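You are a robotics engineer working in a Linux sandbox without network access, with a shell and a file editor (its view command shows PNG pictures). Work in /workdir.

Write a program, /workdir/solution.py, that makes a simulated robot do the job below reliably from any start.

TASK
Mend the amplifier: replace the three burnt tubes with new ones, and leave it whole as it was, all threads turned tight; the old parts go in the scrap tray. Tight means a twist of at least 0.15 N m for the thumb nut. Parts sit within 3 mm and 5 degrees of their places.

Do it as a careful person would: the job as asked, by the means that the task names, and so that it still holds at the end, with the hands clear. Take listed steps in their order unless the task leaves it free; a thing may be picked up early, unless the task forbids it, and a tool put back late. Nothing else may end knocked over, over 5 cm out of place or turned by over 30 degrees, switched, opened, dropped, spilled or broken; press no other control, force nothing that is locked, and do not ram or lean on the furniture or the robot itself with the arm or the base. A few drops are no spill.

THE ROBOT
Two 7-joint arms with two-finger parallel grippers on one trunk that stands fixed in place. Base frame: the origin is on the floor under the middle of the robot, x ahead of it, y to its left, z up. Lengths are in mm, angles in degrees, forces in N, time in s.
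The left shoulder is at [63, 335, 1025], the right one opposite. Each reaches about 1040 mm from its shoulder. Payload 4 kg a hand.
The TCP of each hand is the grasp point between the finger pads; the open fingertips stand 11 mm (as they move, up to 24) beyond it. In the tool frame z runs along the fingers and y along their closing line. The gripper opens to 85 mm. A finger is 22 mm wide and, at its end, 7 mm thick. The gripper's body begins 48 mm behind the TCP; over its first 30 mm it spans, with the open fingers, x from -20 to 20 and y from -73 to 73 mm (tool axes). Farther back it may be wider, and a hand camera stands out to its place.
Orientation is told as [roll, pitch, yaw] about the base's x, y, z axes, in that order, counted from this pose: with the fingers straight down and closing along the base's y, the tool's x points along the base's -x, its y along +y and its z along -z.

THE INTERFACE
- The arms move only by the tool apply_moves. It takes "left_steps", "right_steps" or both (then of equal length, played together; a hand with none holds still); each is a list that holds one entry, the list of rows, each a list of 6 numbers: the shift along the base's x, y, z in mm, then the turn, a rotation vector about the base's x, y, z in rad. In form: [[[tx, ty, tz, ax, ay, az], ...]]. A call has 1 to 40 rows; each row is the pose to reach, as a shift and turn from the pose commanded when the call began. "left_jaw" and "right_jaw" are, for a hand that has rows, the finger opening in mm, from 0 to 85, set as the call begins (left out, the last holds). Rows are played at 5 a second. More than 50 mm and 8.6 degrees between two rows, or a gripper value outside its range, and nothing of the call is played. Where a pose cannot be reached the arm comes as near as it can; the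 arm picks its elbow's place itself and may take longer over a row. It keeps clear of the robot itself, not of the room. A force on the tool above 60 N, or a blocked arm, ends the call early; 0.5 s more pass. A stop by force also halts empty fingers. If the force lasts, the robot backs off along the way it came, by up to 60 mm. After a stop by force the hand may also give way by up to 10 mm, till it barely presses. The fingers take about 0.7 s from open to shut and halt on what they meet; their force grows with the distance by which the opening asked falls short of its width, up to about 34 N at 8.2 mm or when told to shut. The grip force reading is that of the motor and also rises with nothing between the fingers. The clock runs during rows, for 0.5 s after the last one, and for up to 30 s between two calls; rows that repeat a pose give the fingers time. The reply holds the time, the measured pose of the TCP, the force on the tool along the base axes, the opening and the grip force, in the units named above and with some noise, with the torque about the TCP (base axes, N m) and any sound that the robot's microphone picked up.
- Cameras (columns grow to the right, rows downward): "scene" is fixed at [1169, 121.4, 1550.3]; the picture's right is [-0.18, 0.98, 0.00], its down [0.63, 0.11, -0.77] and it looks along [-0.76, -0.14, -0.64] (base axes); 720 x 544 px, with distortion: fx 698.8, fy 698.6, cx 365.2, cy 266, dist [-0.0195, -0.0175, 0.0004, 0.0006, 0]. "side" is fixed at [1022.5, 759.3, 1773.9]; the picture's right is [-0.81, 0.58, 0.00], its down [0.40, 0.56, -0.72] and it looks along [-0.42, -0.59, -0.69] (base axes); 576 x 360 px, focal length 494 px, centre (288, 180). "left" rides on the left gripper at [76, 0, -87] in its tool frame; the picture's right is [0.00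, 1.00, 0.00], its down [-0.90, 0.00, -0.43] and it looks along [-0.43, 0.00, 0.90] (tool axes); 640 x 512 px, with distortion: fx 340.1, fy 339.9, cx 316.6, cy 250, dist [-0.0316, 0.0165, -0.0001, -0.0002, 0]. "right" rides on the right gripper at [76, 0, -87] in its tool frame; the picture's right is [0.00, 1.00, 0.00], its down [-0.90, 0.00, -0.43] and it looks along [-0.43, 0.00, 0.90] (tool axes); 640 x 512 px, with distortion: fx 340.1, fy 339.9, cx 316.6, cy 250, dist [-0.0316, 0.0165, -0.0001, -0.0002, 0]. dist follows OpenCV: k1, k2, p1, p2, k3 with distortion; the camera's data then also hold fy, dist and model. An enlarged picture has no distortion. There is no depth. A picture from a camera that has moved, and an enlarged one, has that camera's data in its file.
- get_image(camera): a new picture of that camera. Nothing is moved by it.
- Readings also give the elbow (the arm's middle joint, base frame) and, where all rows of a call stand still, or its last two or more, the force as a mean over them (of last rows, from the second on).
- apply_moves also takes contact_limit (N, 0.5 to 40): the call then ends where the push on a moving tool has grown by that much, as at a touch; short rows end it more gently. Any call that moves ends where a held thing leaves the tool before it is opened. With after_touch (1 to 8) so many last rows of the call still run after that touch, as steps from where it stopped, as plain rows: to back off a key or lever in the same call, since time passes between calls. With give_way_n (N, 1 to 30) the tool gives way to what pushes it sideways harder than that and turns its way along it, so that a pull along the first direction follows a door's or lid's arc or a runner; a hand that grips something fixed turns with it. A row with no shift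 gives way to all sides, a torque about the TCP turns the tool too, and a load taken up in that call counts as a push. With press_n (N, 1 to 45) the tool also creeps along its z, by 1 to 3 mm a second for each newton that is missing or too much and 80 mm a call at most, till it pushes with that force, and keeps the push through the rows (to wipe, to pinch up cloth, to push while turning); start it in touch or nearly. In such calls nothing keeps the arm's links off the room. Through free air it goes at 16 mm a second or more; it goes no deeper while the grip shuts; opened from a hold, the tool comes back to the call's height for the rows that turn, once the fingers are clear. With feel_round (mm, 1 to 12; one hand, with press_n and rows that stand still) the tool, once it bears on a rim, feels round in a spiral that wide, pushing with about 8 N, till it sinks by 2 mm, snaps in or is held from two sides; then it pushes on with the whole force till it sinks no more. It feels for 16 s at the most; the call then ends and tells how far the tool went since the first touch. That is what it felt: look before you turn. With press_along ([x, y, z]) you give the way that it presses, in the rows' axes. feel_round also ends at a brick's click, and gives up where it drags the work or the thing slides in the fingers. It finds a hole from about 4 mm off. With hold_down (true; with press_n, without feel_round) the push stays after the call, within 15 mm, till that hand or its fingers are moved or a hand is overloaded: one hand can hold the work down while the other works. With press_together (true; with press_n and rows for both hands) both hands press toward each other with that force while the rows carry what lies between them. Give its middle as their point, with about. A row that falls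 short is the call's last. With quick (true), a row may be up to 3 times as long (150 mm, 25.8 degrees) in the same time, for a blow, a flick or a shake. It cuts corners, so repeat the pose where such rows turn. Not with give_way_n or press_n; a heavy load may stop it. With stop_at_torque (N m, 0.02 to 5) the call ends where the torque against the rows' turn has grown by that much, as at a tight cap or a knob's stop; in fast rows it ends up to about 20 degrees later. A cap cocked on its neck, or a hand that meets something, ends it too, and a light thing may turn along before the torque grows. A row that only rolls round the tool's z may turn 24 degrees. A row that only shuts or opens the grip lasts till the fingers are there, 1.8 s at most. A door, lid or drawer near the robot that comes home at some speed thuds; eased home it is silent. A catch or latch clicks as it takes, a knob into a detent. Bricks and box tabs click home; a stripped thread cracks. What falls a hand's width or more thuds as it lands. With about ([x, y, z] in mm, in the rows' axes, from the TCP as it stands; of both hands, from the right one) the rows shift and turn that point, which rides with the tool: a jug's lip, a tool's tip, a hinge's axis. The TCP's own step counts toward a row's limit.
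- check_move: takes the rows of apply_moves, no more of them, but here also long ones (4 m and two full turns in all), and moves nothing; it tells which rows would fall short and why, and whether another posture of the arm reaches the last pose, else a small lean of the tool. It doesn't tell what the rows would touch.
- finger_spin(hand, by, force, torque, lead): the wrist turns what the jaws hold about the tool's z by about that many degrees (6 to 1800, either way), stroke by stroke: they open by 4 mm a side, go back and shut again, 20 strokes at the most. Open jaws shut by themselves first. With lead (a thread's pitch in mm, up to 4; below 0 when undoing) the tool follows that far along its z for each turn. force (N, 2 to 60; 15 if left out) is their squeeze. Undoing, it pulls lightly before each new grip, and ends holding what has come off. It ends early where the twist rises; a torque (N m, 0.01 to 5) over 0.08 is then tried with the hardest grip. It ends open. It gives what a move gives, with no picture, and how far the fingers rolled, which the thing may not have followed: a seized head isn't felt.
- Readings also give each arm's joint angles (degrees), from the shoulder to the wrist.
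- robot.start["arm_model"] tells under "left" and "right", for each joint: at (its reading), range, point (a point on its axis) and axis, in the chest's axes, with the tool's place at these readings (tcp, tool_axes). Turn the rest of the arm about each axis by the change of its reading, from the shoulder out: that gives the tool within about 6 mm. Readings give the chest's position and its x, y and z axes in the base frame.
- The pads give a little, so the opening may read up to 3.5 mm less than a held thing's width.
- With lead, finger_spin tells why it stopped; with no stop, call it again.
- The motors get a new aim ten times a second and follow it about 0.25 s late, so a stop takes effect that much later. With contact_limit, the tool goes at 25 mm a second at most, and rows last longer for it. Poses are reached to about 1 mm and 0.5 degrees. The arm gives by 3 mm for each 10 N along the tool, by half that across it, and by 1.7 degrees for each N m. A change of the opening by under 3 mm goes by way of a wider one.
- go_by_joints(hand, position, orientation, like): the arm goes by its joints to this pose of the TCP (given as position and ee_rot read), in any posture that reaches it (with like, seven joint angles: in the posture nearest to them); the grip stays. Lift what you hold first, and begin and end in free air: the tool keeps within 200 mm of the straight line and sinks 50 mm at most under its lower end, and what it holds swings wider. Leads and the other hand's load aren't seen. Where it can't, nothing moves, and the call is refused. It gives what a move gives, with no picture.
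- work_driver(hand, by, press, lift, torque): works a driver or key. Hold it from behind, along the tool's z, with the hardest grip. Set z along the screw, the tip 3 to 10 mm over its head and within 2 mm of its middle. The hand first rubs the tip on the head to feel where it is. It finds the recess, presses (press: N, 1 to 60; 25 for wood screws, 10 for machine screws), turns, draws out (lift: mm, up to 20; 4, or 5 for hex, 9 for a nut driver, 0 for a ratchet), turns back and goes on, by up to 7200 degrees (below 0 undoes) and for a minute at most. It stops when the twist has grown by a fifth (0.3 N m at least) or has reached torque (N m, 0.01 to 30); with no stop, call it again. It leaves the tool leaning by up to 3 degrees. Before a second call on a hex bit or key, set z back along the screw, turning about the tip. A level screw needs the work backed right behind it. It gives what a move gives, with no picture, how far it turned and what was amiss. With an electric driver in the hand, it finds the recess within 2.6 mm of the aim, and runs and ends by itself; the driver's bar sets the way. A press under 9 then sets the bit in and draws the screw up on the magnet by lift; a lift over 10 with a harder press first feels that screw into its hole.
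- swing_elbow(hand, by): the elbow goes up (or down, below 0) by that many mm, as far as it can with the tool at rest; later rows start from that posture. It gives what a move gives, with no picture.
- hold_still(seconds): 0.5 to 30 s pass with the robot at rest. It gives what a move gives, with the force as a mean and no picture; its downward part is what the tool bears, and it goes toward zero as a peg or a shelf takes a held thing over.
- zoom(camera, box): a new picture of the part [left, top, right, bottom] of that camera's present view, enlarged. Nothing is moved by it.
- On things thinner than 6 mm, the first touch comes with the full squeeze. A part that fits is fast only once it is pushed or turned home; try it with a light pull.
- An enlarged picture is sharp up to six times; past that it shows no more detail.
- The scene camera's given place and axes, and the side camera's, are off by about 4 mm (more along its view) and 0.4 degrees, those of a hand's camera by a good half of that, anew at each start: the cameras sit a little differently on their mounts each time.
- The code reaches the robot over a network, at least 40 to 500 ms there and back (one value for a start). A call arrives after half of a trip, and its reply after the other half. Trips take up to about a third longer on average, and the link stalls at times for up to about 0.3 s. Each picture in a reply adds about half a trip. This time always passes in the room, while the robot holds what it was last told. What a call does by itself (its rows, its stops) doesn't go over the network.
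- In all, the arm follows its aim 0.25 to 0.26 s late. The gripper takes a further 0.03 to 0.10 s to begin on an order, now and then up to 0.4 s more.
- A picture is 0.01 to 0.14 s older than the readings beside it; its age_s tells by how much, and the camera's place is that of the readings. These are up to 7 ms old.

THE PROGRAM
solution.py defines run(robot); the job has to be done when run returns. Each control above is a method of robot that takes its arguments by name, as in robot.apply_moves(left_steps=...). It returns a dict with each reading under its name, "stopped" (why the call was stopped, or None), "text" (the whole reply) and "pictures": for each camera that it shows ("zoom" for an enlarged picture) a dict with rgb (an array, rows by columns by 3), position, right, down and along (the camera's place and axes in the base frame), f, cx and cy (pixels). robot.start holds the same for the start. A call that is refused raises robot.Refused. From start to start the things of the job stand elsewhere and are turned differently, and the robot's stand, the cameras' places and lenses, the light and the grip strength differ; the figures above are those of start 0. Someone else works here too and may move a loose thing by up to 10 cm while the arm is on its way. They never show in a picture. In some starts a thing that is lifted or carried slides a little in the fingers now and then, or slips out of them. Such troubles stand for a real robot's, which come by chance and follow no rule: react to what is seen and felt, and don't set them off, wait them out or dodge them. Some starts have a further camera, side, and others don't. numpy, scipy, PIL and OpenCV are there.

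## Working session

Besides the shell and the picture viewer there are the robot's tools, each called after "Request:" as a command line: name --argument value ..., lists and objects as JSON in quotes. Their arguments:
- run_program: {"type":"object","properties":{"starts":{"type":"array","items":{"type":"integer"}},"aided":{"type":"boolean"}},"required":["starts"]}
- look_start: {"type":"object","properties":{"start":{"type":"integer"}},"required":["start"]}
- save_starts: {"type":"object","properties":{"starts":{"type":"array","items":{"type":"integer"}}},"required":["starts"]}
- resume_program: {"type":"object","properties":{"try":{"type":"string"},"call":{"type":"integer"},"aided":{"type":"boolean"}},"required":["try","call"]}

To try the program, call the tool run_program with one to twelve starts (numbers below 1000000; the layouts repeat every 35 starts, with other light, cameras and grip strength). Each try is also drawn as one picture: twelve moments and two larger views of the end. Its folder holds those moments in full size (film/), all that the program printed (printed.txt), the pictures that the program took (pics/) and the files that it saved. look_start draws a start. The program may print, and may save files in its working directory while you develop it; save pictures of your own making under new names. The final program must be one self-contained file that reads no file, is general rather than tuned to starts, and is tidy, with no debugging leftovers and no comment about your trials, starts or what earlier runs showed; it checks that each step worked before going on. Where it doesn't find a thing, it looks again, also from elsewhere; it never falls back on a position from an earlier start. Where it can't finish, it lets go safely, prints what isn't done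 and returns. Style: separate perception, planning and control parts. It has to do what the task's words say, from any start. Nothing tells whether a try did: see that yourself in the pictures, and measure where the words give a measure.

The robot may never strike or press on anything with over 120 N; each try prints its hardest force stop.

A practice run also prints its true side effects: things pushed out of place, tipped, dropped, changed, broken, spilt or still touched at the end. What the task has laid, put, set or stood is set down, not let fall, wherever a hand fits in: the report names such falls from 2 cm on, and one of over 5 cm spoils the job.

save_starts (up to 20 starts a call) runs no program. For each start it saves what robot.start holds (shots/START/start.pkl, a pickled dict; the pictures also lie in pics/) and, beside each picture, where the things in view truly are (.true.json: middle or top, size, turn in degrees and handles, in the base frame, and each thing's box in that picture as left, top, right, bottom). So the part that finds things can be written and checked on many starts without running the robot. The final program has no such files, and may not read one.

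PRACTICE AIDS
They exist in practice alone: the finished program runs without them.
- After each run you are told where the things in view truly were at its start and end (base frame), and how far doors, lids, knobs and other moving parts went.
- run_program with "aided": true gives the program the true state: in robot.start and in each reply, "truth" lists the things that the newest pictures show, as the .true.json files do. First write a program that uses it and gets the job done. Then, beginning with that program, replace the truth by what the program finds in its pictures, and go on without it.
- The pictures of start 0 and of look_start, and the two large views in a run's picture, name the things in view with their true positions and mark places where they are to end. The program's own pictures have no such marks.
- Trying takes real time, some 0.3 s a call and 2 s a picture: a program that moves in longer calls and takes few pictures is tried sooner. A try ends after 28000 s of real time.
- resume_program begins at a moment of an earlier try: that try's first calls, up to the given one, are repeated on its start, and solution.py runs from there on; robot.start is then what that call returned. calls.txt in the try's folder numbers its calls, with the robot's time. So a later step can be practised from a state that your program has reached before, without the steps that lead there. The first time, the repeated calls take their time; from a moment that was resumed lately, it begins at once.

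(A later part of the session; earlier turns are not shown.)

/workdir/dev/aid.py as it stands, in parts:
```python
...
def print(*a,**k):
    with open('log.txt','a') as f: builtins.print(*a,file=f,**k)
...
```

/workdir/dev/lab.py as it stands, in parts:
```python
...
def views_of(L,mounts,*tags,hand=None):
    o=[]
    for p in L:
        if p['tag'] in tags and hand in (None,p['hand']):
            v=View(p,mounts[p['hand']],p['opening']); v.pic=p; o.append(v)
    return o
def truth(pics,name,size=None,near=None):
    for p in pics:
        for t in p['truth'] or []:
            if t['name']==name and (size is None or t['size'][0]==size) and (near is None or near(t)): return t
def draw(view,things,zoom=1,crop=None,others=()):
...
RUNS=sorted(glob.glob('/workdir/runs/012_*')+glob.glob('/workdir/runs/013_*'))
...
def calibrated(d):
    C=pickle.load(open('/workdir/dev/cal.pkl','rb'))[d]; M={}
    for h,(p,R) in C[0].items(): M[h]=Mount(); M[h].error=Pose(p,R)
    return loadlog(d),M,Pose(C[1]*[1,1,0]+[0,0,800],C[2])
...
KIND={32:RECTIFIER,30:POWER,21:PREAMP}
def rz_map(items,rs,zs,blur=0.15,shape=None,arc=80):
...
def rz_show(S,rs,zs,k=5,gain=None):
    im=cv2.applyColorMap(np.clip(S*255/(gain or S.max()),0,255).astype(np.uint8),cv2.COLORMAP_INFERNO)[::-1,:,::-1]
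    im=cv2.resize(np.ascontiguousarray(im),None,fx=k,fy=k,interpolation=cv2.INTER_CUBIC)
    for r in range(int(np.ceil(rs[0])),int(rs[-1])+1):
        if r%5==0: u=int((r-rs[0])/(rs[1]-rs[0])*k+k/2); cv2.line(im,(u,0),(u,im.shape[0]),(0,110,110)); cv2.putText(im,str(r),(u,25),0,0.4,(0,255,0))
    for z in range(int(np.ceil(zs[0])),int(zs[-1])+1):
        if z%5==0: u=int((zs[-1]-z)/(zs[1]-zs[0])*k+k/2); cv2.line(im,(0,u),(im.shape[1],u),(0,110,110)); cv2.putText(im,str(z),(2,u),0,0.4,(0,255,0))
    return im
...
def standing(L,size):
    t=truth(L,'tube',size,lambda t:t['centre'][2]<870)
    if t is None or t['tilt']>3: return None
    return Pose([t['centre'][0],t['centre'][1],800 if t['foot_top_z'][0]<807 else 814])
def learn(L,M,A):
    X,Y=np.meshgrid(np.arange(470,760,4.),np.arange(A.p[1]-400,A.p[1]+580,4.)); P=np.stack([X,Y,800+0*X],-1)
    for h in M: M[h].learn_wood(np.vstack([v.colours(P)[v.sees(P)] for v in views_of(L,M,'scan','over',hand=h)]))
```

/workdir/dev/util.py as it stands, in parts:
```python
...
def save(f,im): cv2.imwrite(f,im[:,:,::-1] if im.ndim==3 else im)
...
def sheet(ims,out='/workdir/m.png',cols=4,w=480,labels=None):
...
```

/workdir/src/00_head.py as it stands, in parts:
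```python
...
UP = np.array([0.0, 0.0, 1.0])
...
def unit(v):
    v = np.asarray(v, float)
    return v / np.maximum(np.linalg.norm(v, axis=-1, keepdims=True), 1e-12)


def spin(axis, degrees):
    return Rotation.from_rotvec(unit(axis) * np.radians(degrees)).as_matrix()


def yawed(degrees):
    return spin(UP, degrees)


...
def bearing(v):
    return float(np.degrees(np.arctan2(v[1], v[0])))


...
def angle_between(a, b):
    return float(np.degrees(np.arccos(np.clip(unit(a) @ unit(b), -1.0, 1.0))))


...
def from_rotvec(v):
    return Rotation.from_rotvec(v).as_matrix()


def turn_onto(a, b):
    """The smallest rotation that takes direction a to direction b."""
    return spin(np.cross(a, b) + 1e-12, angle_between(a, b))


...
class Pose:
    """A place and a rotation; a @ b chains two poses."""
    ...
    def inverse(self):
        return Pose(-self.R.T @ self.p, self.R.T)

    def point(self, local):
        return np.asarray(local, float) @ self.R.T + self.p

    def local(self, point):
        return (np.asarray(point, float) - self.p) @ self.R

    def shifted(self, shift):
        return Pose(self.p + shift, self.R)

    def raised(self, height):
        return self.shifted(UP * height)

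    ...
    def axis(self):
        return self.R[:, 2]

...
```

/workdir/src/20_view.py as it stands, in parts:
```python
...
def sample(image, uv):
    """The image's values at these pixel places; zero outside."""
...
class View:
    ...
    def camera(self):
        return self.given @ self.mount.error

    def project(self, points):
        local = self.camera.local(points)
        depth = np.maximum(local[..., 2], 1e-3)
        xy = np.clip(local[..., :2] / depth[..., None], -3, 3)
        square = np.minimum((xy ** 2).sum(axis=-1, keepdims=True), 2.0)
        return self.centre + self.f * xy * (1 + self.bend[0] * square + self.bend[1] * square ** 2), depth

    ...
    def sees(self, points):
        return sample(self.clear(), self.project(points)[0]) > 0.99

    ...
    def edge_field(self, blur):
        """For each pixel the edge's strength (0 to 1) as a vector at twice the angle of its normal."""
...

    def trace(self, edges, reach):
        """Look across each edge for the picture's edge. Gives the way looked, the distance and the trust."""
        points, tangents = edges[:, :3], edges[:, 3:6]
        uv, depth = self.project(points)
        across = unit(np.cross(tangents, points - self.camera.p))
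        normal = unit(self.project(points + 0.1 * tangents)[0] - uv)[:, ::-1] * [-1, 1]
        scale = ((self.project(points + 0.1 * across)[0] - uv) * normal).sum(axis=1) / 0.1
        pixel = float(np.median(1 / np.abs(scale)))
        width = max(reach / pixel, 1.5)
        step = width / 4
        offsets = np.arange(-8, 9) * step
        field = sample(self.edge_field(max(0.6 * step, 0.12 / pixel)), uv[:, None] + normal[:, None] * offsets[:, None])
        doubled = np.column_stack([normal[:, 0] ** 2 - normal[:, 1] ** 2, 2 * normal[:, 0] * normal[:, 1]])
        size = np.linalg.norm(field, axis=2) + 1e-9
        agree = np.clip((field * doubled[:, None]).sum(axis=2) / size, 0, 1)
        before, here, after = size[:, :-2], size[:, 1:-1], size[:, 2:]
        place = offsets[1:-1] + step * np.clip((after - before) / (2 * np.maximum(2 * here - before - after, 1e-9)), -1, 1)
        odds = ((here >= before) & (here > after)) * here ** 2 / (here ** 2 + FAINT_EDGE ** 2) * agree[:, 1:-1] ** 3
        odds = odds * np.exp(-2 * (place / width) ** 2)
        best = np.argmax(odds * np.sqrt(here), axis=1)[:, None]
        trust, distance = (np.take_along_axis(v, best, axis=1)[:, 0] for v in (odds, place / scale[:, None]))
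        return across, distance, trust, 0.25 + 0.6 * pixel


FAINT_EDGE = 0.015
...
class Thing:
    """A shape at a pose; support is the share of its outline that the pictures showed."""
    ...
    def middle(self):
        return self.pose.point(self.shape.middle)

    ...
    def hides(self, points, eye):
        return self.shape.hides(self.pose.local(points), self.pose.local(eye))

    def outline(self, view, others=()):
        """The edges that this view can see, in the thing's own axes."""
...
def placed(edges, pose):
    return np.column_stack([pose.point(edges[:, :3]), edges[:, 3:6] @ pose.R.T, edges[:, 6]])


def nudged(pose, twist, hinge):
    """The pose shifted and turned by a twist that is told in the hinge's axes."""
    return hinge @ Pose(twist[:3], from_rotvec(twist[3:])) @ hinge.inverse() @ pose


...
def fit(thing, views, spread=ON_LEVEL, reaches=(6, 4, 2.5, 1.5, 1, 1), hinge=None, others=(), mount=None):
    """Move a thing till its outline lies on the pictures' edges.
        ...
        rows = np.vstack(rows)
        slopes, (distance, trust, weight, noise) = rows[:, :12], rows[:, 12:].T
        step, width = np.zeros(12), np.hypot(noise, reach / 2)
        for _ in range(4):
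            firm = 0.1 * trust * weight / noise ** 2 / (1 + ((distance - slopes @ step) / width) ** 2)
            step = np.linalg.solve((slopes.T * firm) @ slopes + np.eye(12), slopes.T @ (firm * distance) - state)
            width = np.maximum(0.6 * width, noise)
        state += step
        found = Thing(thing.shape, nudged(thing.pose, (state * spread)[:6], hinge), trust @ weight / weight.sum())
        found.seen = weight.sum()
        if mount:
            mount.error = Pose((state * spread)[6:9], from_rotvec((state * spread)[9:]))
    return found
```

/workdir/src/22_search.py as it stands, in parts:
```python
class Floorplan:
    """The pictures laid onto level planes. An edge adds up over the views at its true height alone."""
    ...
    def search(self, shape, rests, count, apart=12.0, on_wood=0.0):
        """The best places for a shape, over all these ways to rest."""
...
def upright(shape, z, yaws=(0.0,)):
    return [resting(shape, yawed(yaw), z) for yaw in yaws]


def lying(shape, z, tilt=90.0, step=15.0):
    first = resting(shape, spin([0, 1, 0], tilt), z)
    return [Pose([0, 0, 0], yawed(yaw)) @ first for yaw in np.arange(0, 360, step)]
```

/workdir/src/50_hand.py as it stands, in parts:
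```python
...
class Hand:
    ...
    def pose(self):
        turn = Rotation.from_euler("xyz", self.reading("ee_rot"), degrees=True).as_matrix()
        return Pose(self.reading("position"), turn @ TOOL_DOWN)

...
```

View /workdir/m.png

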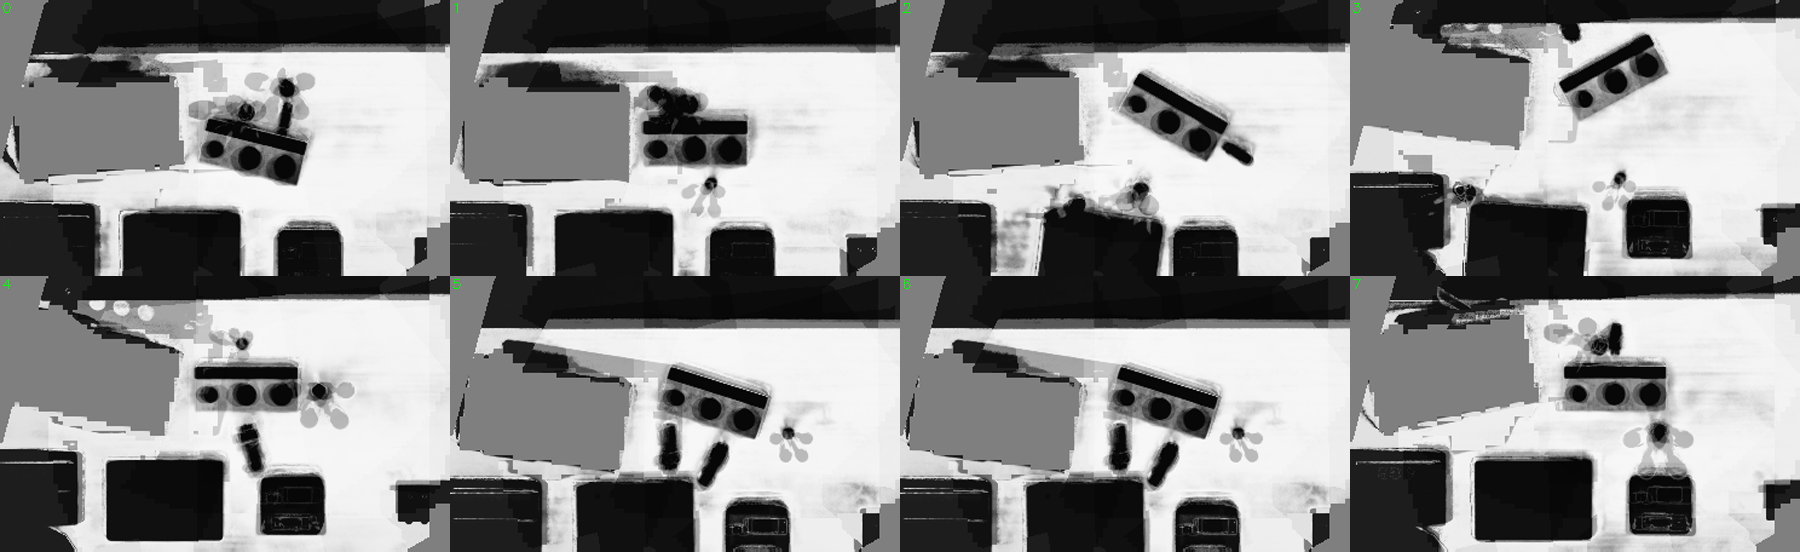

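```bash
cd /workdir && cat > /tmp/a.py <<'E'
exec(open('/workdir/dev/lab.py').read())
import sys
def flipped(t): return Thing(t.shape,nudged(t.pose,np.r_[0,0,0,0,0,np.pi],Pose(t.middle)))
out=[]
for d in RUNS[int(sys.argv[1])::2]:
    L,M,A=calibrated(d); t0=time.time(); learn(L,M,A)
    amp=[Thing(AMPLIFIER,A),Thing(GUARD,A.raised(144))]
    F=Floorplan(views_of(L,M,'scan'),(420,A.p[1]-160),(870,A.p[1]+580),amp)
    Z=views_of(L,M,'scanz')
    for size,K in KIND.items():
        t=truth(L,'tube',size,lambda t:t['centre'][2]<870)
        c=F.search(K.new,upright(K.new,800)+upright(K.new,814),7); n=len(c)
        l=F.search(K.new,lying(K.new,800,92),8,on_wood=0.4); c+=l+[flipped(x) for x in l]
        R=[]
        for i,x in enumerate(c):
            V=[v for v in Z if v.sees(x.middle) and not any(o.hides(x.middle[None],v.camera.p)[0] for o in amp)]
            V=sorted(V,key=lambda v:np.linalg.norm(v.camera.p-x.middle))[:4]
            if i<n: g=fit(x,V,(5,5,0.5,0,0,0),(3,2,1,0.8),others=amp)
            else: g=fit(x,V,(6,6,3,4,4,10),(4,3,2,1.5,1,0.8),others=amp)
            R.append((g.support,np.linalg.norm(g.middle-t['centre']),'S' if i<n else 'L',len(V),g.middle.round(),round(bearing(g.pose.axis))))
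        R.sort(key=lambda r:-r[0])
        print(d[-8:],size,'L%d'%t['yaw'] if t['tilt']>10 else 'S',' | '.join(f"{r[0]:.2f}{r[2]}{r[3]} "+(f'TRUE {r[1]:.1f} {r[5] if r[2]=="L" else ""}' if r[1]<6 else f'{r[4][0]:.0f},{r[4][1]:.0f}') for r in R[:4]),[f'{r[0]:.2f}' for r in R[4:] if r[1]<6],round(time.time()-t0),flush=True)
E
export OMP_NUM_THREADS=1; (python /tmp/a.py 0 > /tmp/o0 & python /tmp/a.py 1 > /tmp/o1; wait); cat /tmp/o0 /tmp/o1
```

```text
2_start0 32 S 0.60S4 TRUE 0.8  | 0.28S4 566,304 | 0.16S4 679,245 | 0.16S4 692,301 [] 11
2_start0 30 S 0.65S4 TRUE 0.8  | 0.37S4 603,236 | 0.17L2 778,-150 | 0.14L3 820,337 [] 18
2_start0 21 L-102 0.24L4 TRUE 2.2 -4 | 0.21L4 629,186 | 0.17L4 TRUE 1.9 177 | 0.17S4 692,302 [] 24
_start13 32 S 0.52S3 TRUE 0.3  | 0.25S2 758,82 | 0.13S4 622,232 | 0.11L2 776,-204 [] 11
_start13 30 S 0.46S2 TRUE 0.7  | 0.33S4 732,183 | 0.12L4 611,238 | 0.12L4 639,288 [] 19
_start13 21 L-31 0.62L1 821,479 | 0.40L4 TRUE 0.7 59 | 0.20L4 555,190 | 0.17L1 821,477 ['0.17'] 25
_start21 32 S 0.61S4 TRUE 1.6  | 0.21S4 690,320 | 0.14S3 544,250 | 0.14L3 827,156 [] 12
_start21 30 S 0.57S4 TRUE 1.7  | 0.35S4 636,332 | 0.13L4 772,286 | 0.13L4 512,309 [] 20
_start21 21 S 0.58S4 TRUE 1.3  | 0.20L4 520,173 | 0.17L4 554,189 | 0.16L4 494,312 [] 26
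_start31 32 L-74 0.46L4 TRUE 1.1 16 | 0.26S4 609,435 | 0.15S4 616,316 | 0.14L4 599,379 ['0.12'] 11
_start31 30 S 0.60S4 TRUE 0.8  | 0.30L4 701,325 | 0.17L4 599,313 | 0.16S1 739,-54 [] 19
_start31 21 S 0.52S4 TRUE 1.0  | 0.18L3 629,254 | 0.17L4 578,388 | 0.17L4 619,315 [] 24
_start34 32 L87 0.42L4 TRUE 1.2 -178 | 0.26L4 728,268 | 0.20L4 723,198 | 0.14S4 638,265 ['0.11'] 11
_start34 30 L-120 0.50L4 TRUE 0.5 -28 | 0.24L4 683,198 | 0.19L4 706,198 | 0.14L4 707,198 ['0.13'] 19
_start34 21 S 0.55S4 TRUE 0.5  | 0.24L4 691,196 | 0.24L4 742,263 | 0.20L4 692,196 [] 25
2_start6 32 S 0.59S4 TRUE 1.2  | 0.23S4 677,239 | 0.22L1 730,-255 | 0.15L4 601,164 [] 12
2_start6 30 S 0.50S4 TRUE 1.0  | 0.35S4 535,139 | 0.18L1 731,-255 | 0.16L4 598,225 [] 20
2_start6 21 L-94 0.43L4 TRUE 1.1 176 | 0.23L4 TRUE 2.4 1 | 0.22S4 537,137 | 0.20L4 578,97 [] 26
3_start1 32 S 0.60S4 TRUE 0.8  | 0.29S3 635,170 | 0.21L1 729,-155 | 0.13L3 771,353 [] 12
3_start1 30 S 0.53S3 TRUE 1.0  | 0.32S4 680,364 | 0.13L2 832,207 | 0.12L4 590,241 [] 20
3_start1 21 S 0.59S4 TRUE 0.8  | 0.24L2 741,-103 | 0.20L2 742,-105 | 0.16L4 557,309 [] 25
_start22 32 S 0.53S3 TRUE 0.5  | 0.23S3 683,119 | 0.21L1 728,-155 | 0.13L4 635,281 [] 10
_start22 30 S 0.41S3 TRUE 0.7  | 0.29S3 613,413 | 0.17L4 627,280 | 0.15L1 730,-152 [] 17
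_start22 21 S 0.42S4 TRUE 1.0  | 0.21L4 608,211 | 0.18L2 742,-103 | 0.15L2 742,-105 [] 22
_start26 32 S 0.59S4 TRUE 1.7  | 0.31S4 726,193 | 0.17L4 616,272 | 0.15L1 775,-192 [] 11
_start26 30 S 0.61S4 TRUE 1.3  | 0.32S4 568,194 | 0.13S4 637,270 | 0.12L4 629,216 [] 19
_start26 21 S 0.54S4 TRUE 1.2  | 0.53L1 821,482 | 0.18L1 821,479 | 0.17L3 611,142 [] 24
3_start4 32 S 0.46S4 TRUE 1.1  | 0.30S3 511,177 | 0.20L1 729,-235 | 0.14L4 644,183 [] 11
3_start4 30 S 0.53S3 TRUE 0.7  | 0.28S4 576,308 | 0.17L4 608,181 | 0.14L1 730,-235 [] 18
3_start4 21 S 0.14S4 778,209 | 0.13L4 627,126 | 0.12L4 627,109 | 0.12S3 506,173 [] 23
_start11 32 L-133 0.24S4 593,208 | 0.19S4 665,274 | 0.13L3 822,310 | 0.13L4 650,149 [] 11
_start11 30 S 0.57S4 TRUE 0.6  | 0.14L4 649,150 | 0.13S4 663,274 | 0.12L4 654,218 [] 18
_start11 21 S 0.51S4 TRUE 1.1  | 0.23L1 820,482 | 0.18S4 665,274 | 0.17S4 596,206 [] 23
2_start2 32 S 0.55S4 TRUE 0.5  | 0.26S3 793,301 | 0.19S1 608,32 | 0.15L3 828,159 [] 10
2_start2 30 S 0.60S3 TRUE 0.9  | 0.27S4 643,325 | 0.16L2 842,158 | 0.15L4 715,236 [] 18
2_start2 21 S 0.50S4 TRUE 0.6  | 0.24S1 855,-166 | 0.18L4 670,167 | 0.16L3 838,166 [] 22
_start28 32 S 0.46S2 TRUE 0.9  | 0.23L3 456,89 | 0.13L4 512,219 | 0.13S4 556,173 [] 12
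_start28 30 L-68 0.28S2 739,-75 | 0.28L3 TRUE 1.5 -151 | 0.13L4 542,166 | 0.12L3 768,276 ['0.09'] 20
_start28 21 S 0.57L1 775,429 | 0.48S4 TRUE 0.7  | 0.17L4 556,94 | 0.14L3 490,217 [] 25
_start33 32 S 0.56S4 TRUE 0.7  | 0.23S2 796,195 | 0.17L1 827,-204 | 0.15L1 819,-66 [] 11
_start33 30 S 0.63S2 TRUE 0.7  | 0.25S4 688,282 | 0.13L4 720,219 | 0.12L3 873,254 [] 18
_start33 21 S 0.52S4 TRUE 0.5  | 0.23S1 853,-171 | 0.17L4 676,152 | 0.16L3 871,254 [] 22
2_start5 32 S 0.56S4 TRUE 0.4  | 0.22S4 713,296 | 0.15S4 633,221 | 0.13L2 843,108 [] 9
2_start5 30 S 0.60S4 TRUE 0.3  | 0.34S4 622,123 | 0.15S4 631,225 | 0.12L4 620,222 [] 17
2_start5 21 S 0.48S1 TRUE 1.9  | 0.23S1 855,-219 | 0.17S4 622,122 | 0.16L3 836,113 [] 23
2_start8 32 S 0.54S2 TRUE 0.9  | 0.28S3 576,52 | 0.17L4 684,52 | 0.13S4 699,168 [] 12
2_start8 30 S 0.61S4 TRUE 0.6  | 0.31S2 747,-31 | 0.12L4 694,172 | 0.12L4 692,108 [] 19
2_start8 21 S 0.55S3 TRUE 0.5  | 0.48L1 819,380 | 0.19S3 578,47 | 0.18L1 819,377 [] 24
_start17 32 S 0.57S4 TRUE 0.7  | 0.26S3 629,46 | 0.14L4 608,122 | 0.13L4 594,179 [] 13
_start17 30 S 0.53S3 TRUE 0.4  | 0.33S4 714,119 | 0.14L1 730,-293 | 0.12L4 599,181 [] 20
_start17 21 S 0.71L1 811,380 | 0.62S3 TRUE 0.6  | 0.20L2 740,-252 | 0.20L2 741,-255 [] 25
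_start25 32 S 0.56S4 TRUE 0.9  | 0.25S2 580,155 | 0.13S4 650,299 | 0.13L2 734,-67 [] 11
_start25 30 S 0.53S2 TRUE 1.1  | 0.30S4 523,282 | 0.17L1 731,-157 | 0.14L4 624,356 [] 18
_start25 21 S 0.39S4 TRUE 0.6  | 0.18L4 634,223 | 0.16L4 649,359 | 0.16L4 596,359 [] 23
_start29 32 S 0.58S3 TRUE 0.8  | 0.26S3 699,18 | 0.14L3 827,209 | 0.14L4 771,338 [] 10
_start29 30 S 0.51S3 TRUE 0.2  | 0.36S3 678,189 | 0.13L4 584,302 | 0.13L4 772,338 [] 18
_start29 21 S 0.51S3 TRUE 0.8  | 0.26L4 610,242 | 0.20L4 558,234 | 0.20L4 611,243 [] 22
3_start7 32 S 0.62S4 TRUE 1.1  | 0.26S1 748,40 | 0.22L4 649,155 | 0.18L1 776,-255 [] 10
3_start7 30 S 0.56S2 TRUE 1.1  | 0.32S4 701,288 | 0.15L4 656,156 | 0.15L1 779,-255 [] 17
3_start7 21 S 0.44S3 TRUE 0.9  | 0.22S4 667,215 | 0.21L4 632,87 | 0.16L4 630,228 [] 22
```

```bash
cd /workdir && python - <<'E'
s=open('/workdir/src/20_view.py').read()
s=s.replace('''    def trace(self''','''    def meets(self, points, tangents, blur):
        """For each point, how clearly the picture has an edge of that direction within blur mm."""
        uv, depth = self.project(points)
        along = unit(self.project(points + 0.1 * tangents)[0] - uv)
        field = sample(self.edge_field(blur * self.f[0] / np.median(depth)), uv)
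        size = np.linalg.norm(field, axis=-1) + 1e-9
        agree = (field[..., 0] * (along[..., 1] ** 2 - along[..., 0] ** 2) - 2 * field[..., 1] * along[..., 0] * along[..., 1]) / size
        return np.clip(agree, 0, 1) ** 3 * size / (size + 3 * FAINT_EDGE)

    def trace(self''')
s=s.replace('''trust @ weight / weight.sum())
        found.seen = weight.sum()
''','''trust @ weight / (weight.sum() + 30))
''')
s+='''

def sweep(thing, views, hinge, ticks, count=3, blur=0.7):
    """Try a lattice of shifts and turns about the hinge; gives the few that suit the pictures best."""
    twists = np.stack(np.meshgrid(*[np.atleast_1d(t) for t in ticks], indexing="ij"), axis=-1).astype(float)
    flat = twists.reshape(-1, 6)
    flat[:, 3:] = np.radians(flat[:, 3:])
    turns, scores = hinge.R @ from_rotvec(flat[:, 3:]), np.zeros(len(flat))
    for view in views:
        edges = placed(thing.outline(view), hinge.inverse() @ thing.pose)
        edges = edges[::1 + len(edges) // 160]
        if len(edges):
            points = np.einsum("kij,nj->kni", turns, edges[:, :3]) + hinge.point(flat[:, None, :3])
            scores += view.meets(points, np.einsum("kij,nj->kni", turns, edges[:, 3:6]), blur) @ edges[:, 6]
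    peaks = np.flatnonzero(ndimage.maximum_filter(scores.reshape(twists.shape[:-1]), 3).ravel() == scores)
    return [Thing(thing.shape, nudged(thing.pose, flat[k], hinge)) for k in peaks[np.argsort(-scores[peaks])[:count]]]


def best_of(things):
    return max(things, key=lambda thing: thing.support)
'''
open('/workdir/src/20_view.py','w').write(s)
E
cat > /tmp/a.py <<'E'
exec(open('/workdir/dev/lab.py').read())
ims=[];rng=np.random.default_rng(0)
for d in RUNS[12:]:
    L,M,A=calibrated(d); learn(L,M,A)
    V=views_of(L,M,'sockets'); gt=truth([V[0].pic],'tube guard'); oth=[Thing(GUARD,Pose(np.array(gt['centre'])+[0,0,5.5],yawed(gt['yaw']+90)))]
    a=fit(Thing(AMPLIFIER,A.shifted([2,-2,0])),V,reaches=(4,3,2,1,1),others=oth); g=fit(oth[0],V,(10,10,3,3,3,10),(4,3,2,1,1))
    print(d[-8:],'amp',A.local(a.pose.p),round(a.pose.yaw-A.yaw,2),round(a.support,2),'guard',g.pose.p-oth[0].pose.p,round(g.support,2))
    for tag in ('held0','held1','burntheld'):
      for v in views_of(L,M,tag):
        ts=[t for t in v.pic['truth'] if t['name'] in('tube','burnt tube') and np.linalg.norm(t['centre']-v.tool.p)<50]
        if not ts: continue
        t=min(ts,key=lambda t:abs(v.tool.local(t['centre'])[1])+0.1*np.linalg.norm(t['centre']-v.tool.p)); K=KIND[t['size'][0]]; S=K.new if t['name']=='tube' else K.burnt
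        ax=v.tool.R@spin([0,1,0],-12)@[0,0,-1] if v.tool.axis[2]>-0.9 or 1 else UP
        if t['tilt']<3 and abs(ax[2])<0.99: ax=v.tool.R@spin([0,1,0],12)@[0,0,-1]
        cands=[v.tool.R@spin([0,1,0],s)@[0,0,-1] for s in(-12,12)]; ax=min(cands,key=lambda a:abs(angle_between(a,UP)-t['tilt']))
        P=Pose(t['centre']-ax*K.length/2,turn_onto(UP,ax)); H=Pose(v.tool.point([0,0,11]),v.tool.R)
        P0=nudged(P,np.r_[rng.uniform(-4,4),0,rng.uniform(-4,4),0,np.radians(rng.uniform(-10,10)),0],H); t0=time.time()
        c=sweep(Thing(S,P0),[v],H,[np.arange(-6,6.1,1.5),0,np.arange(-9,9.1,1.5),0,np.arange(-18,18.1,3),0],4)
        c=[fit(x,[v],(4,0.5,4,1,8,0),(1.5,1,0.7,0.5,0.5),H) for x in c]; b=best_of(c)
        print('   ',tag,K.name[:4],t['tilt'],'mid',(b.middle-t['centre'])@v.tool.R,'pins',(b.pose.p-P.p)@v.tool.R,'ang %.1f'%angle_between(b.pose.axis,ax),np.array([x.support for x in c]),round(time.time()-t0,1))
        if d[-1] in '45' and tag!='held0': ims.append(draw(v,[b],2))
sheet(ims[:15],cols=5,w=380)
E
python /tmp/a.py
```

```text
3_start1 amp [ 0.   -0.12  0.  ] -0.03 0.69 guard [ 0.72 -0.24 -0.4 ] 0.61
    held0 powe 1 mid [-0.27 -0.28  0.65] pins [-0.37 -0.33  0.68] ang 0.2 [0.51 0.49 0.47 0.35] 0.7
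    held0 rect 1 mid [-0.39 -0.05  0.06] pins [-0.32  0.14  0.06] ang 0.3 [0.53 0.53 0.51 0.51] 0.8
    held0 prea 0 mid [ 0.29 -0.4   0.51] pins [ 0.23 -0.62  0.52] ang 0.5 [0.48 0.4  0.4  0.5 ] 0.7
    held1 powe 1 mid [-1.08  0.1   0.66] pins [-0.01  0.31  0.42] ang 1.7 [0.49 0.43 0.5  0.35] 0.5
    held1 rect 0 mid [-0.25 -0.16  0.31] pins [ 0.68 -0.13  0.11] ang 1.4 [0.42 0.27 0.22 0.24] 0.7
    held1 prea 0 mid [-3.24 -0.08 -6.47] pins [-6.03 -0.13 -6.03] ang 6.2 [0.26 0.16 0.2  0.16] 0.6
    burntheld rect 0 mid [-1.27  0.09  0.59] pins [-0.91  0.09  0.53] ang 0.5 [0.21 0.16 0.27 0.1 ] 0.6
    burntheld rect 55 mid [ 0.67 -0.42  1.32] pins [ 1.33 -0.62  1.17] ang 1.0 [0.58 0.58 0.43 0.38] 0.5
    burntheld powe 0 mid [-1.11  0.4   2.13] pins [0.86 0.71 1.66] ang 3.2 [0.32 0.23 0.22 0.29] 0.4
    burntheld powe 55 mid [0.22 0.24 0.98] pins [1.03 0.32 0.82] ang 1.3 [0.55 0.56 0.36 0.3 ] 0.4
    burntheld prea 0 mid [-5.07  0.02  3.9 ] pins [-9.68  0.01  4.47] ang 10.2 [0.21 0.18 0.22 0.22] 0.4
    burntheld prea 50 mid [-2.82 -0.13  5.79] pins [-2.02 -0.16  5.61] ang 1.8 [0.29 0.3  0.24 0.22] 0.4
_start17 amp [0.27 0.01 0.  ] 0.03 0.64 guard [ 0.76 -0.34 -0.05] 0.54
    held0 powe 0 mid [-0.77  0.22  1.18] pins [-0.29  0.21  1.08] ang 0.8 [0.53 0.53 0.51 0.34] 0.5
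    held0 rect 0 mid [-0.42  0.28  0.49] pins [-0.24  0.31  0.46] ang 0.3 [0.53 0.54 0.52 0.46] 0.5
    held0 prea 0 mid [ 1.07  0.1  -1.58] pins [ 1.31  0.15 -1.62] ang 0.6 [0.48 0.47 0.43 0.39] 0.5
    held1 powe 0 mid [-0.42  0.27  0.62] pins [0.7  0.42 0.37] ang 1.8 [0.51 0.38 0.23 0.26] 0.6
    held1 rect 0 mid [-0.1   0.4   1.61] pins [-0.17  0.54  1.64] ang 0.2 [0.36 0.4  0.39 0.3 ] 0.6
    held1 prea 0 mid [-6.92  0.13 -3.95] pins [-5.59  0.19 -4.26] ang 3.0 [0.11 0.17 0.12 0.09] 0.5
    burntheld rect 0 mid [-1.13  0.02  1.7 ] pins [-0.52 -0.01  1.57] ang 0.9 [0.18 0.21 0.28 0.28] 0.5
    burntheld rect 54 mid [ 0.3  -0.62  0.74] pins [ 0.43 -0.97  0.71] ang 0.5 [0.54 0.55 0.47 0.38] 0.5
    burntheld powe 0 mid [-5.6   0.04  5.74] pins [-5.03  0.08  5.64] ang 0.9 [0.24 0.21 0.2  0.21] 0.5
    burntheld powe 55 mid [-4.19 -0.48  7.39] pins [-3.83 -0.78  7.32] ang 0.7 [0.27 0.19 0.17 0.18] 0.5
    burntheld prea 0 mid [-10.1    0.02  10.86] pins [-13.8    0.03  11.37] ang 8.2 [0.11 0.14 0.12 0.1 ] 0.4
    burntheld prea 50 mid [-4.79 -0.11  8.03] pins [-4.86 -0.15  8.05] ang 0.2 [0.32 0.3  0.29 0.21] 0.4
_start22 amp [ 0.59 -0.53  0.  ] 0.13 0.63 guard [ 0.42 -0.42 -0.03] 0.6
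    held0 powe 0 mid [-0.98  0.05  0.98] pins [-0.76 -0.07  0.93] ang 0.4 [0.54 0.46 0.54 0.5 ] 0.5
    held0 rect 0 mid [-0.56  0.08  0.42] pins [-0.07  0.27  0.32] ang 0.8 [0.51 0.54 0.43 0.22] 0.6
    held0 prea 0 mid [ 0.44  0.28 -1.8 ] pins [ 0.26  0.43 -1.77] ang 0.5 [0.51 0.49 0.44 0.42] 0.6
    held1 powe 1 mid [-1.56  0.05  1.96] pins [-1.24 -0.04  1.9 ] ang 0.5 [0.49 0.5  0.4  0.24] 0.6
    held1 rect 0 mid [-0.28  0.27  1.54] pins [0.25 0.54 1.43] ang 0.9 [0.41 0.43 0.25 0.22] 0.5
    held1 prea 0 mid [-2.09  0.07  2.55] pins [-1.66  0.12  2.46] ang 1.0 [0.18 0.19 0.14 0.19] 0.5
    burntheld rect 0 mid [-11.23   0.07  -1.11] pins [-24.37   0.12  -0.59] ang 19.3 [0.18 0.11 0.11 0.11] 0.5
    burntheld rect 55 mid [ 0.54 -0.57 -0.8 ] pins [ 0.92 -0.86 -0.87] ang 0.7 [0.51 0.52 0.39 0.17] 0.4
    burntheld powe 0 mid [-1.67  0.41  2.96] pins [0.57 0.66 2.41] ang 3.6 [0.28 0.29 0.31 0.29] 0.5
    burntheld powe 55 mid [ 0.96 -0.3   0.52] pins [ 1.85 -0.45  0.33] ang 1.4 [0.56 0.56 0.38 0.45] 0.4
    burntheld prea 0 mid [12.32  0.12 -3.56] pins [18.4   0.17 -5.64] ang 14.1 [0.18 0.11 0.1  0.05] 0.4
    burntheld prea 50 mid [-2.37 -0.18  5.32] pins [-1.17 -0.24  5.04] ang 2.7 [0.27 0.25 0.25 0.12] 0.4
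_start25 amp [-0.49  0.58  0.  ] -0.06 0.52 guard [ 0.54 -0.45 -1.1 ] 0.59
    held0 powe 1 mid [ 0.01 -0.26  0.93] pins [ 0.43 -0.6   0.83] ang 0.9 [0.53 0.52 0.51 0.42] 0.5
    held0 rect 0 mid [0.44 0.29 0.99] pins [0.74 0.32 0.93] ang 0.4 [0.48 0.5  0.45 0.47] 0.5
    held0 prea 0 mid [ 1.75 -0.11 -0.99] pins [ 1.63 -0.16 -0.96] ang 0.3 [0.47 0.44 0.38 0.35] 0.5
    held1 powe 1 mid [-0.2   0.21  1.38] pins [1.05 0.25 1.09] ang 2.0 [0.5  0.48 0.46 0.42] 0.6
    held1 rect 0 mid [0.49 0.03 1.35] pins [ 0.54 -0.09  1.36] ang 0.2 [0.45 0.46 0.32 0.27] 0.6
    held1 prea 0 mid [-5.67  0.06 -1.55] pins [-6.69  0.1  -1.34] ang 2.3 [0.25 0.18 0.2  0.22] 0.5
    burntheld rect 0 mid [ 1.   -0.27 -0.16] pins [ 1.73 -0.4  -0.33] ang 1.1 [0.16 0.15 0.28 0.26] 0.5
    burntheld rect 55 mid [-0.18  0.13  0.34] pins [0.52 0.27 0.18] ang 1.1 [0.59 0.59 0.5  0.52] 0.4
    burntheld powe 0 mid [ 0.26 -0.35  0.66] pins [ 1.36 -0.57  0.41] ang 1.8 [0.36 0.32 0.24 0.24] 0.4
    burntheld powe 55 mid [ 0.07  0.73 -0.9 ] pins [ 0.73  1.19 -1.06] ang 1.3 [0.46 0.5  0.33 0.39] 0.4
    burntheld prea 0 mid [ 12.76  -0.05 -12.42] pins [ 20.97  -0.08 -15.69] ang 19.5 [0.09 0.1  0.08 0.1 ] 0.3
    burntheld prea 50 mid [-4.66  0.13  6.81] pins [-3.77  0.17  6.61] ang 2.0 [0.24 0.22 0.19 0.2 ] 0.4
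_start26 amp [0.26 0.32 0.  ] 0.19 0.73 guard [ 0.94  0.76 -0.18] 0.66
    held0 powe 1 mid [-0.18  0.44  0.3 ] pins [0.24 0.82 0.21] ang 0.9 [0.58 0.57 0.46 0.49] 0.6
    held0 rect 0 mid [ 1.11  0.66 -0.25] pins [ 1.43  1.13 -0.31] ang 0.8 [0.54 0.44 0.52 0.42] 0.5
    held0 prea 0 mid [ 2.4   0.21 -1.88] pins [ 2.42  0.33 -1.88] ang 0.3 [0.5  0.42 0.32 0.3 ] 0.5
    held1 powe 1 mid [-0.06  0.24  0.09] pins [0.21 0.48 0.03] ang 0.6 [0.54 0.55 0.54 0.49] 0.5
    held1 rect 0 mid [ 1.21 -0.05 -0.01] pins [ 1.74 -0.06 -0.12] ang 0.8 [0.46 0.46 0.33 0.44] 0.5
    held1 prea 1 mid [-11.65   0.05   6.13] pins [-17.58   0.08   6.71] ang 13.1 [0.12 0.11 0.13 0.12] 0.4
    burntheld rect 0 mid [-3.17  0.29  4.45] pins [-2.99  0.47  4.42] ang 0.4 [0.2  0.21 0.21 0.23] 0.4
    burntheld rect 55 mid [-0.14  0.24  0.53] pins [0.74 0.35 0.35] ang 1.3 [0.57 0.54 0.43 0.27] 0.5
    burntheld powe 0 mid [ 0.17 -0.07  1.23] pins [-1.11 -0.11  1.5 ] ang 2.0 [0.23 0.25 0.34 0.32] 0.4
    burntheld powe 55 mid [-0.56  0.37  0.74] pins [0.35 0.56 0.53] ang 1.5 [0.52 0.53 0.33 0.31] 0.4
    burntheld prea 0 mid [ 6.16 -0.01 -2.96] pins [15.11 -0.01 -6.7 ] ang 21.4 [0.09 0.09 0.08 0.08] 0.3
    burntheld prea 50 mid [-0.66  0.19  1.59] pins [0.55 0.27 1.31] ang 2.7 [0.32 0.34 0.29 0.08] 0.4
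_start29 amp [0.28 0.74 0.  ] 0.04 0.67 guard [ 1.02  0.42 -0.26] 0.6
    held0 powe 2 mid [-0.4   0.4   0.73] pins [-0.14  0.77  0.68] ang 0.7 [0.54 0.54 0.54 0.48] 0.6
    held0 rect 0 mid [0.54 0.48 0.42] pins [1.77 0.71 0.15] ang 1.9 [0.51 0.45 0.49 0.4 ] 0.5
    held0 prea 0 mid [ 2.28  0.52 -2.39] pins [ 2.59  0.78 -2.45] ang 0.9 [0.46 0.44 0.39 0.25] 0.5
    held1 powe 1 mid [0.37 0.51 0.76] pins [1.5  0.93 0.52] ang 1.9 [0.53 0.52 0.43 0.35] 0.4
    held1 rect 0 mid [ 0.75 -0.15 -0.37] pins [ 1.69 -0.31 -0.57] ang 1.4 [0.44 0.43 0.3  0.3 ] 0.5
    held1 prea 0 mid [-4.08 -0.08  0.27] pins [-4.13 -0.12  0.28] ang 0.1 [0.15 0.17 0.15 0.16] 0.5
    burntheld rect 0 mid [ 1.2  -0.26 -0.12] pins [ 1.97 -0.41 -0.27] ang 1.2 [0.2  0.25 0.25 0.19] 0.5
    burntheld rect 55 mid [-0.87 -0.45  0.1 ] pins [-0.42 -0.64  0.02] ang 0.7 [0.56 0.54 0.4  0.44] 0.4
    burntheld powe 0 mid [-0.13  0.22  2.56] pins [-0.9   0.36  2.72] ang 1.2 [0.3  0.3  0.34 0.28] 0.4
    burntheld powe 55 mid [-0.92  0.18  1.01] pins [0.32 0.26 0.73] ang 2.0 [0.54 0.56 0.51 0.44] 0.4
    burntheld prea 0 mid [-4.38  0.    3.88] pins [-16.52  -0.01   3.58] ang 26.9 [0.04 0.05 0.05 0.04] 0.3
    burntheld prea 50 mid [-4.88 -0.08  5.72] pins [-5.83 -0.11  5.91] ang 2.1 [0.3  0.27 0.27 0.2 ] 0.3
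3_start4 amp [-0.31 -0.37  0.  ] -0.01 0.56 guard [ 1.77  0.03 -0.27] 0.37
    held0 powe 0 mid [-0.31 -0.23  0.7 ] pins [ 0.79 -0.39  0.45] ang 1.8 [0.5  0.51 0.51 0.46] 0.5
    held0 rect 0 mid [-0.74 -0.42  1.02] pins [ 0.15 -0.57  0.85] ang 1.3 [0.5  0.51 0.21 0.27] 0.5
    held0 prea 0 mid [ 0.87 -0.55 -1.57] pins [ 1.38 -0.87 -1.68] ang 1.3 [0.41 0.31 0.22 0.16] 0.5
    held1 powe 0 mid [-0.37  0.03  0.46] pins [ 0.03 -0.01  0.38] ang 0.6 [0.53 0.53 0.41 0.38] 0.5
    held1 rect 0 mid [-0.41 -0.09  1.29] pins [ 0.37 -0.04  1.13] ang 1.2 [0.42 0.47 0.24 0.24] 0.5
    held1 prea 0 mid [-4.02 -0.08  1.55] pins [-9.01 -0.15  2.13] ang 11.0 [0.21 0.22 0.22 0.24] 0.5
    burntheld rect 0 mid [-0.49  0.06  0.56] pins [-0.06  0.06  0.48] ang 0.6 [0.12 0.17 0.18 0.3 ] 0.4
    burntheld rect 55 mid [0.17 0.26 3.06] pins [0.74 0.42 2.94] ang 0.9 [0.43 0.55 0.53 0.46] 0.5
    burntheld powe 0 mid [-1.25  0.25  2.64] pins [1.09 0.41 2.06] ang 3.7 [0.33 0.32 0.29 0.25] 0.4
    burntheld powe 55 mid [0.44 0.53 2.03] pins [1.35 0.83 1.82] ang 1.5 [0.46 0.51 0.38 0.31] 0.4
    burntheld prea 0 mid [-3.54 -0.    7.25] pins [-2.01  0.01  6.88] ang 3.5 [0.2  0.2  0.18 0.18] 0.3
    burntheld prea 50 mid [-2.99  0.06  7.59] pins [-1.79  0.04  7.31] ang 2.7 [0.27 0.3  0.29 0.23] 0.3
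3_start7 amp [ 0.5  -0.61  0.  ] 0.15 0.74 guard [ 0.8  -0.82  0.34] 0.65
    held0 rect 0 mid [-0.67  0.22  0.41] pins [-0.25  0.39  0.33] ang 0.7 [0.55 0.55 0.32 0.28] 0.5
    held0 prea 0 mid [ 0.34  0.07 -0.63] pins [ 0.21  0.14 -0.6 ] ang 0.3 [0.48 0.45 0.51 0.46] 0.5
    held1 rect 0 mid [-0.46  0.41  0.62] pins [0.39 0.76 0.44] ang 1.4 [0.44 0.43 0.43 0.23] 0.6
    held1 prea 1 mid [ 1.24 -0.09 -2.01] pins [ 0.87 -0.17 -1.93] ang 0.9 [0.49 0.53 0.37 0.3 ] 0.5
    burntheld rect 0 mid [-0.35 -0.35  0.54] pins [ 0.6  -0.57  0.35] ang 1.5 [0.2  0.21 0.19 0.24] 0.4
    burntheld rect 55 mid [ 0.89  0.13 -0.75] pins [ 1.11  0.25 -0.8 ] ang 0.4 [0.58 0.57 0.48 0.53] 0.5
    burntheld powe 0 mid [-1.52 -0.22  2.41] pins [-0.73 -0.41  2.24] ang 1.3 [0.2  0.34 0.31 0.26] 0.5
    burntheld powe 55 mid [-0.34 -0.21  1.34] pins [ 0.91 -0.32  1.06] ang 2.0 [0.55 0.41 0.44 0.29] 0.4
    burntheld prea 0 mid [10.65  0.13  7.74] pins [14.    0.19  6.8 ] ang 7.6 [0.08 0.1  0.14 0.15] 0.4
    burntheld prea 50 mid [-2.17  0.    5.82] pins [-1.09 -0.05  5.59] ang 2.4 [0.29 0.26 0.24 0.2 ] 0.5
```

View /workdir/m.png

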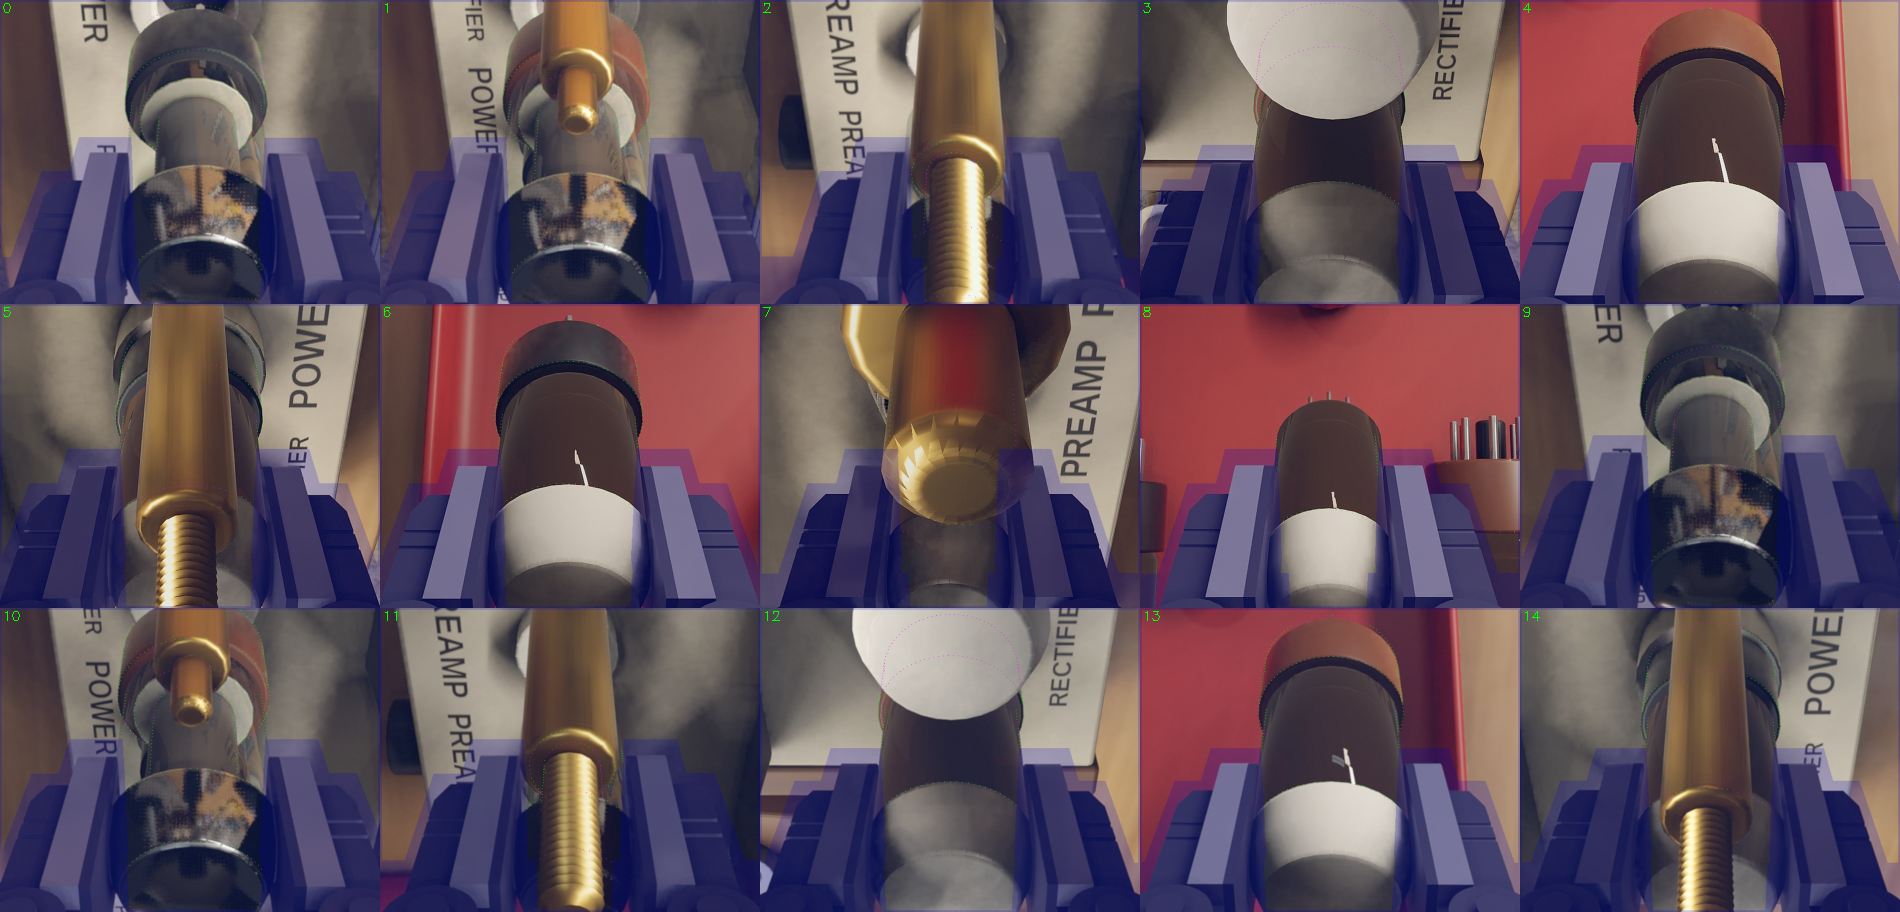

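```bash
cd /workdir && cat > /tmp/a.py <<'E'
exec(open('/workdir/dev/lab.py').read())
I={k:[] for k in KIND};B={k:[] for k in KIND}
for d in RUNS[12:]:
    L,M,A=calibrated(d)
    for v in views_of(L,M,'held0'):
        t=min([t for t in v.pic['truth'] if t['name']=='tube'],key=lambda t:np.linalg.norm(t['centre']-v.tool.p)); size=t['size'][0]; K=KIND[size]
        T=Thing(K.new,standing(L,size))
        V=[w for w in views_of(L,M,'tube','scanz',hand='left') if w.sees(T.middle)]
        g=fit(T,V,(5,5,0,0,0,0),(3,2,1.5,1,0.7,0.7))
        g=fit(g,[v],(0,3,0,0,0,0),(2,1.5,1),Pose(g.middle,v.tool.R)); print(size,v.tool.local(g.pose.point([0,0,K.length-14])),v.opening)
        I[size].append((v,g.pose))
    for v,u,size in zip(views_of(L,M,'burnt'),(82,36,-40),(32,30,21)): B[size].append((v,A@Pose([0,u,52.5])))
    for v in views_of(L,M,'guarddown'):
        for u,size in zip((82,36,-40),(32,30,21)): B[size].append((v,A@Pose([0,u,52.5])))
rs,zs=np.arange(3,20,0.2),np.arange(-2,82,0.25);o=[]
for X in (I,B):
  for size in KIND:
    S=rz_map(X[size],rs,zs,blur=0.1); print(size,peaks(S,rs,zs,8)); o.append(rz_show(S,rs,zs,3))
save('m.png',np.hstack(o))
E
python /tmp/a.py
```

```text
30.0 [ 0.96  0.43 10.58] 27.4
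32.0 [0.44 0.13 9.97] 28.1
21.0 [ 0.4  -0.04 10.67] 20.4
30.0 [ 1.11  0.03 10.95] 26.7
32.0 [ 0.64 -0.09 11.7 ] 28.1
21.0 [-0.14  0.25 11.29] 20.6
30.0 [ 0.34 -0.29 11.37] 26.7
32.0 [ 0.66 -0.06 10.63] 28.4
21.0 [ 0.04 -0.22 11.46] 20.4
30.0 [ 1.16 -0.15 11.47] 26.8
32.0 [-1.43 -0.07 11.41] 28.8
21.0 [-0.85 -0.   11.46] 20.2
30.0 [ 0.67  0.18 10.74] 26.1
32.0 [ 1.49 -0.01 10.5 ] 28.4
21.0 [ 1.05 -0.21  9.97] 20.8
30.0 [0.17 0.52 7.87] 26.5
32.0 [ 0.37 -0.18 10.86] 28.4
21.0 [ 0.3  -0.03 11.4 ] 20.7
30.0 [ 1.24 -0.21 11.15] 26.8
32.0 [ 0.91 -0.01 11.53] 28.0
21.0 [-0.63  0.   11.92] 20.4
21.0 [ 29.64  -6.54 131.75] 0.0
32.0 [-0.43  0.14 10.53] 28.6
21.0 [ 1.07  0.09 11.55] 20.4
32 [(31.5, 12.2, 0.57), (26.5, 16.0, 0.41), (32.5, 8.4, 0.37), (76.5, 12.4, 0.36), (74.75, 11.4, 0.36), (62.0, 14.4, 0.35), (79.0, 15.4, 0.34), (77.5, 13.8, 0.34)]
30 [(31.25, 11.4, 0.56), (26.0, 15.0, 0.45), (72.75, 12.0, 0.41), (73.5, 12.8, 0.39), (74.75, 14.2, 0.37), (76.5, 16.2, 0.36), (57.75, 13.2, 0.35), (32.75, 8.0, 0.32)]
21 [(37.75, 11.2, 0.42), (36.0, 9.8, 0.42), (50.0, 8.6, 0.4), (49.25, 7.8, 0.4), (52.0, 10.6, 0.4), (50.75, 9.4, 0.4), (12.0, 8.8, 0.39), (57.0, 16.8, 0.38)]
32 [(62.0, 14.0, 0.54), (31.75, 15.0, 0.36), (26.25, 16.0, 0.28), (37.5, 13.6, 0.25), (39.75, 14.2, 0.25), (32.75, 12.6, 0.24), (28.75, 11.8, 0.24), (14.5, 15.4, 0.24)]
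30 [(59.0, 13.4, 0.52), (23.25, 14.4, 0.36), (25.25, 14.6, 0.36), (28.75, 14.8, 0.35), (11.25, 17.0, 0.34), (13.5, 14.6, 0.32), (15.0, 14.8, 0.32), (3.25, 17.0, 0.27)]
21 [(37.75, 10.8, 0.55), (9.25, 10.0, 0.46), (50.0, 8.2, 0.34), (5.0, 11.6, 0.32), (7.5, 12.0, 0.31), (70.75, 9.8, 0.25), (79.0, 9.6, 0.24), (63.25, 3.2, 0.23)]
```

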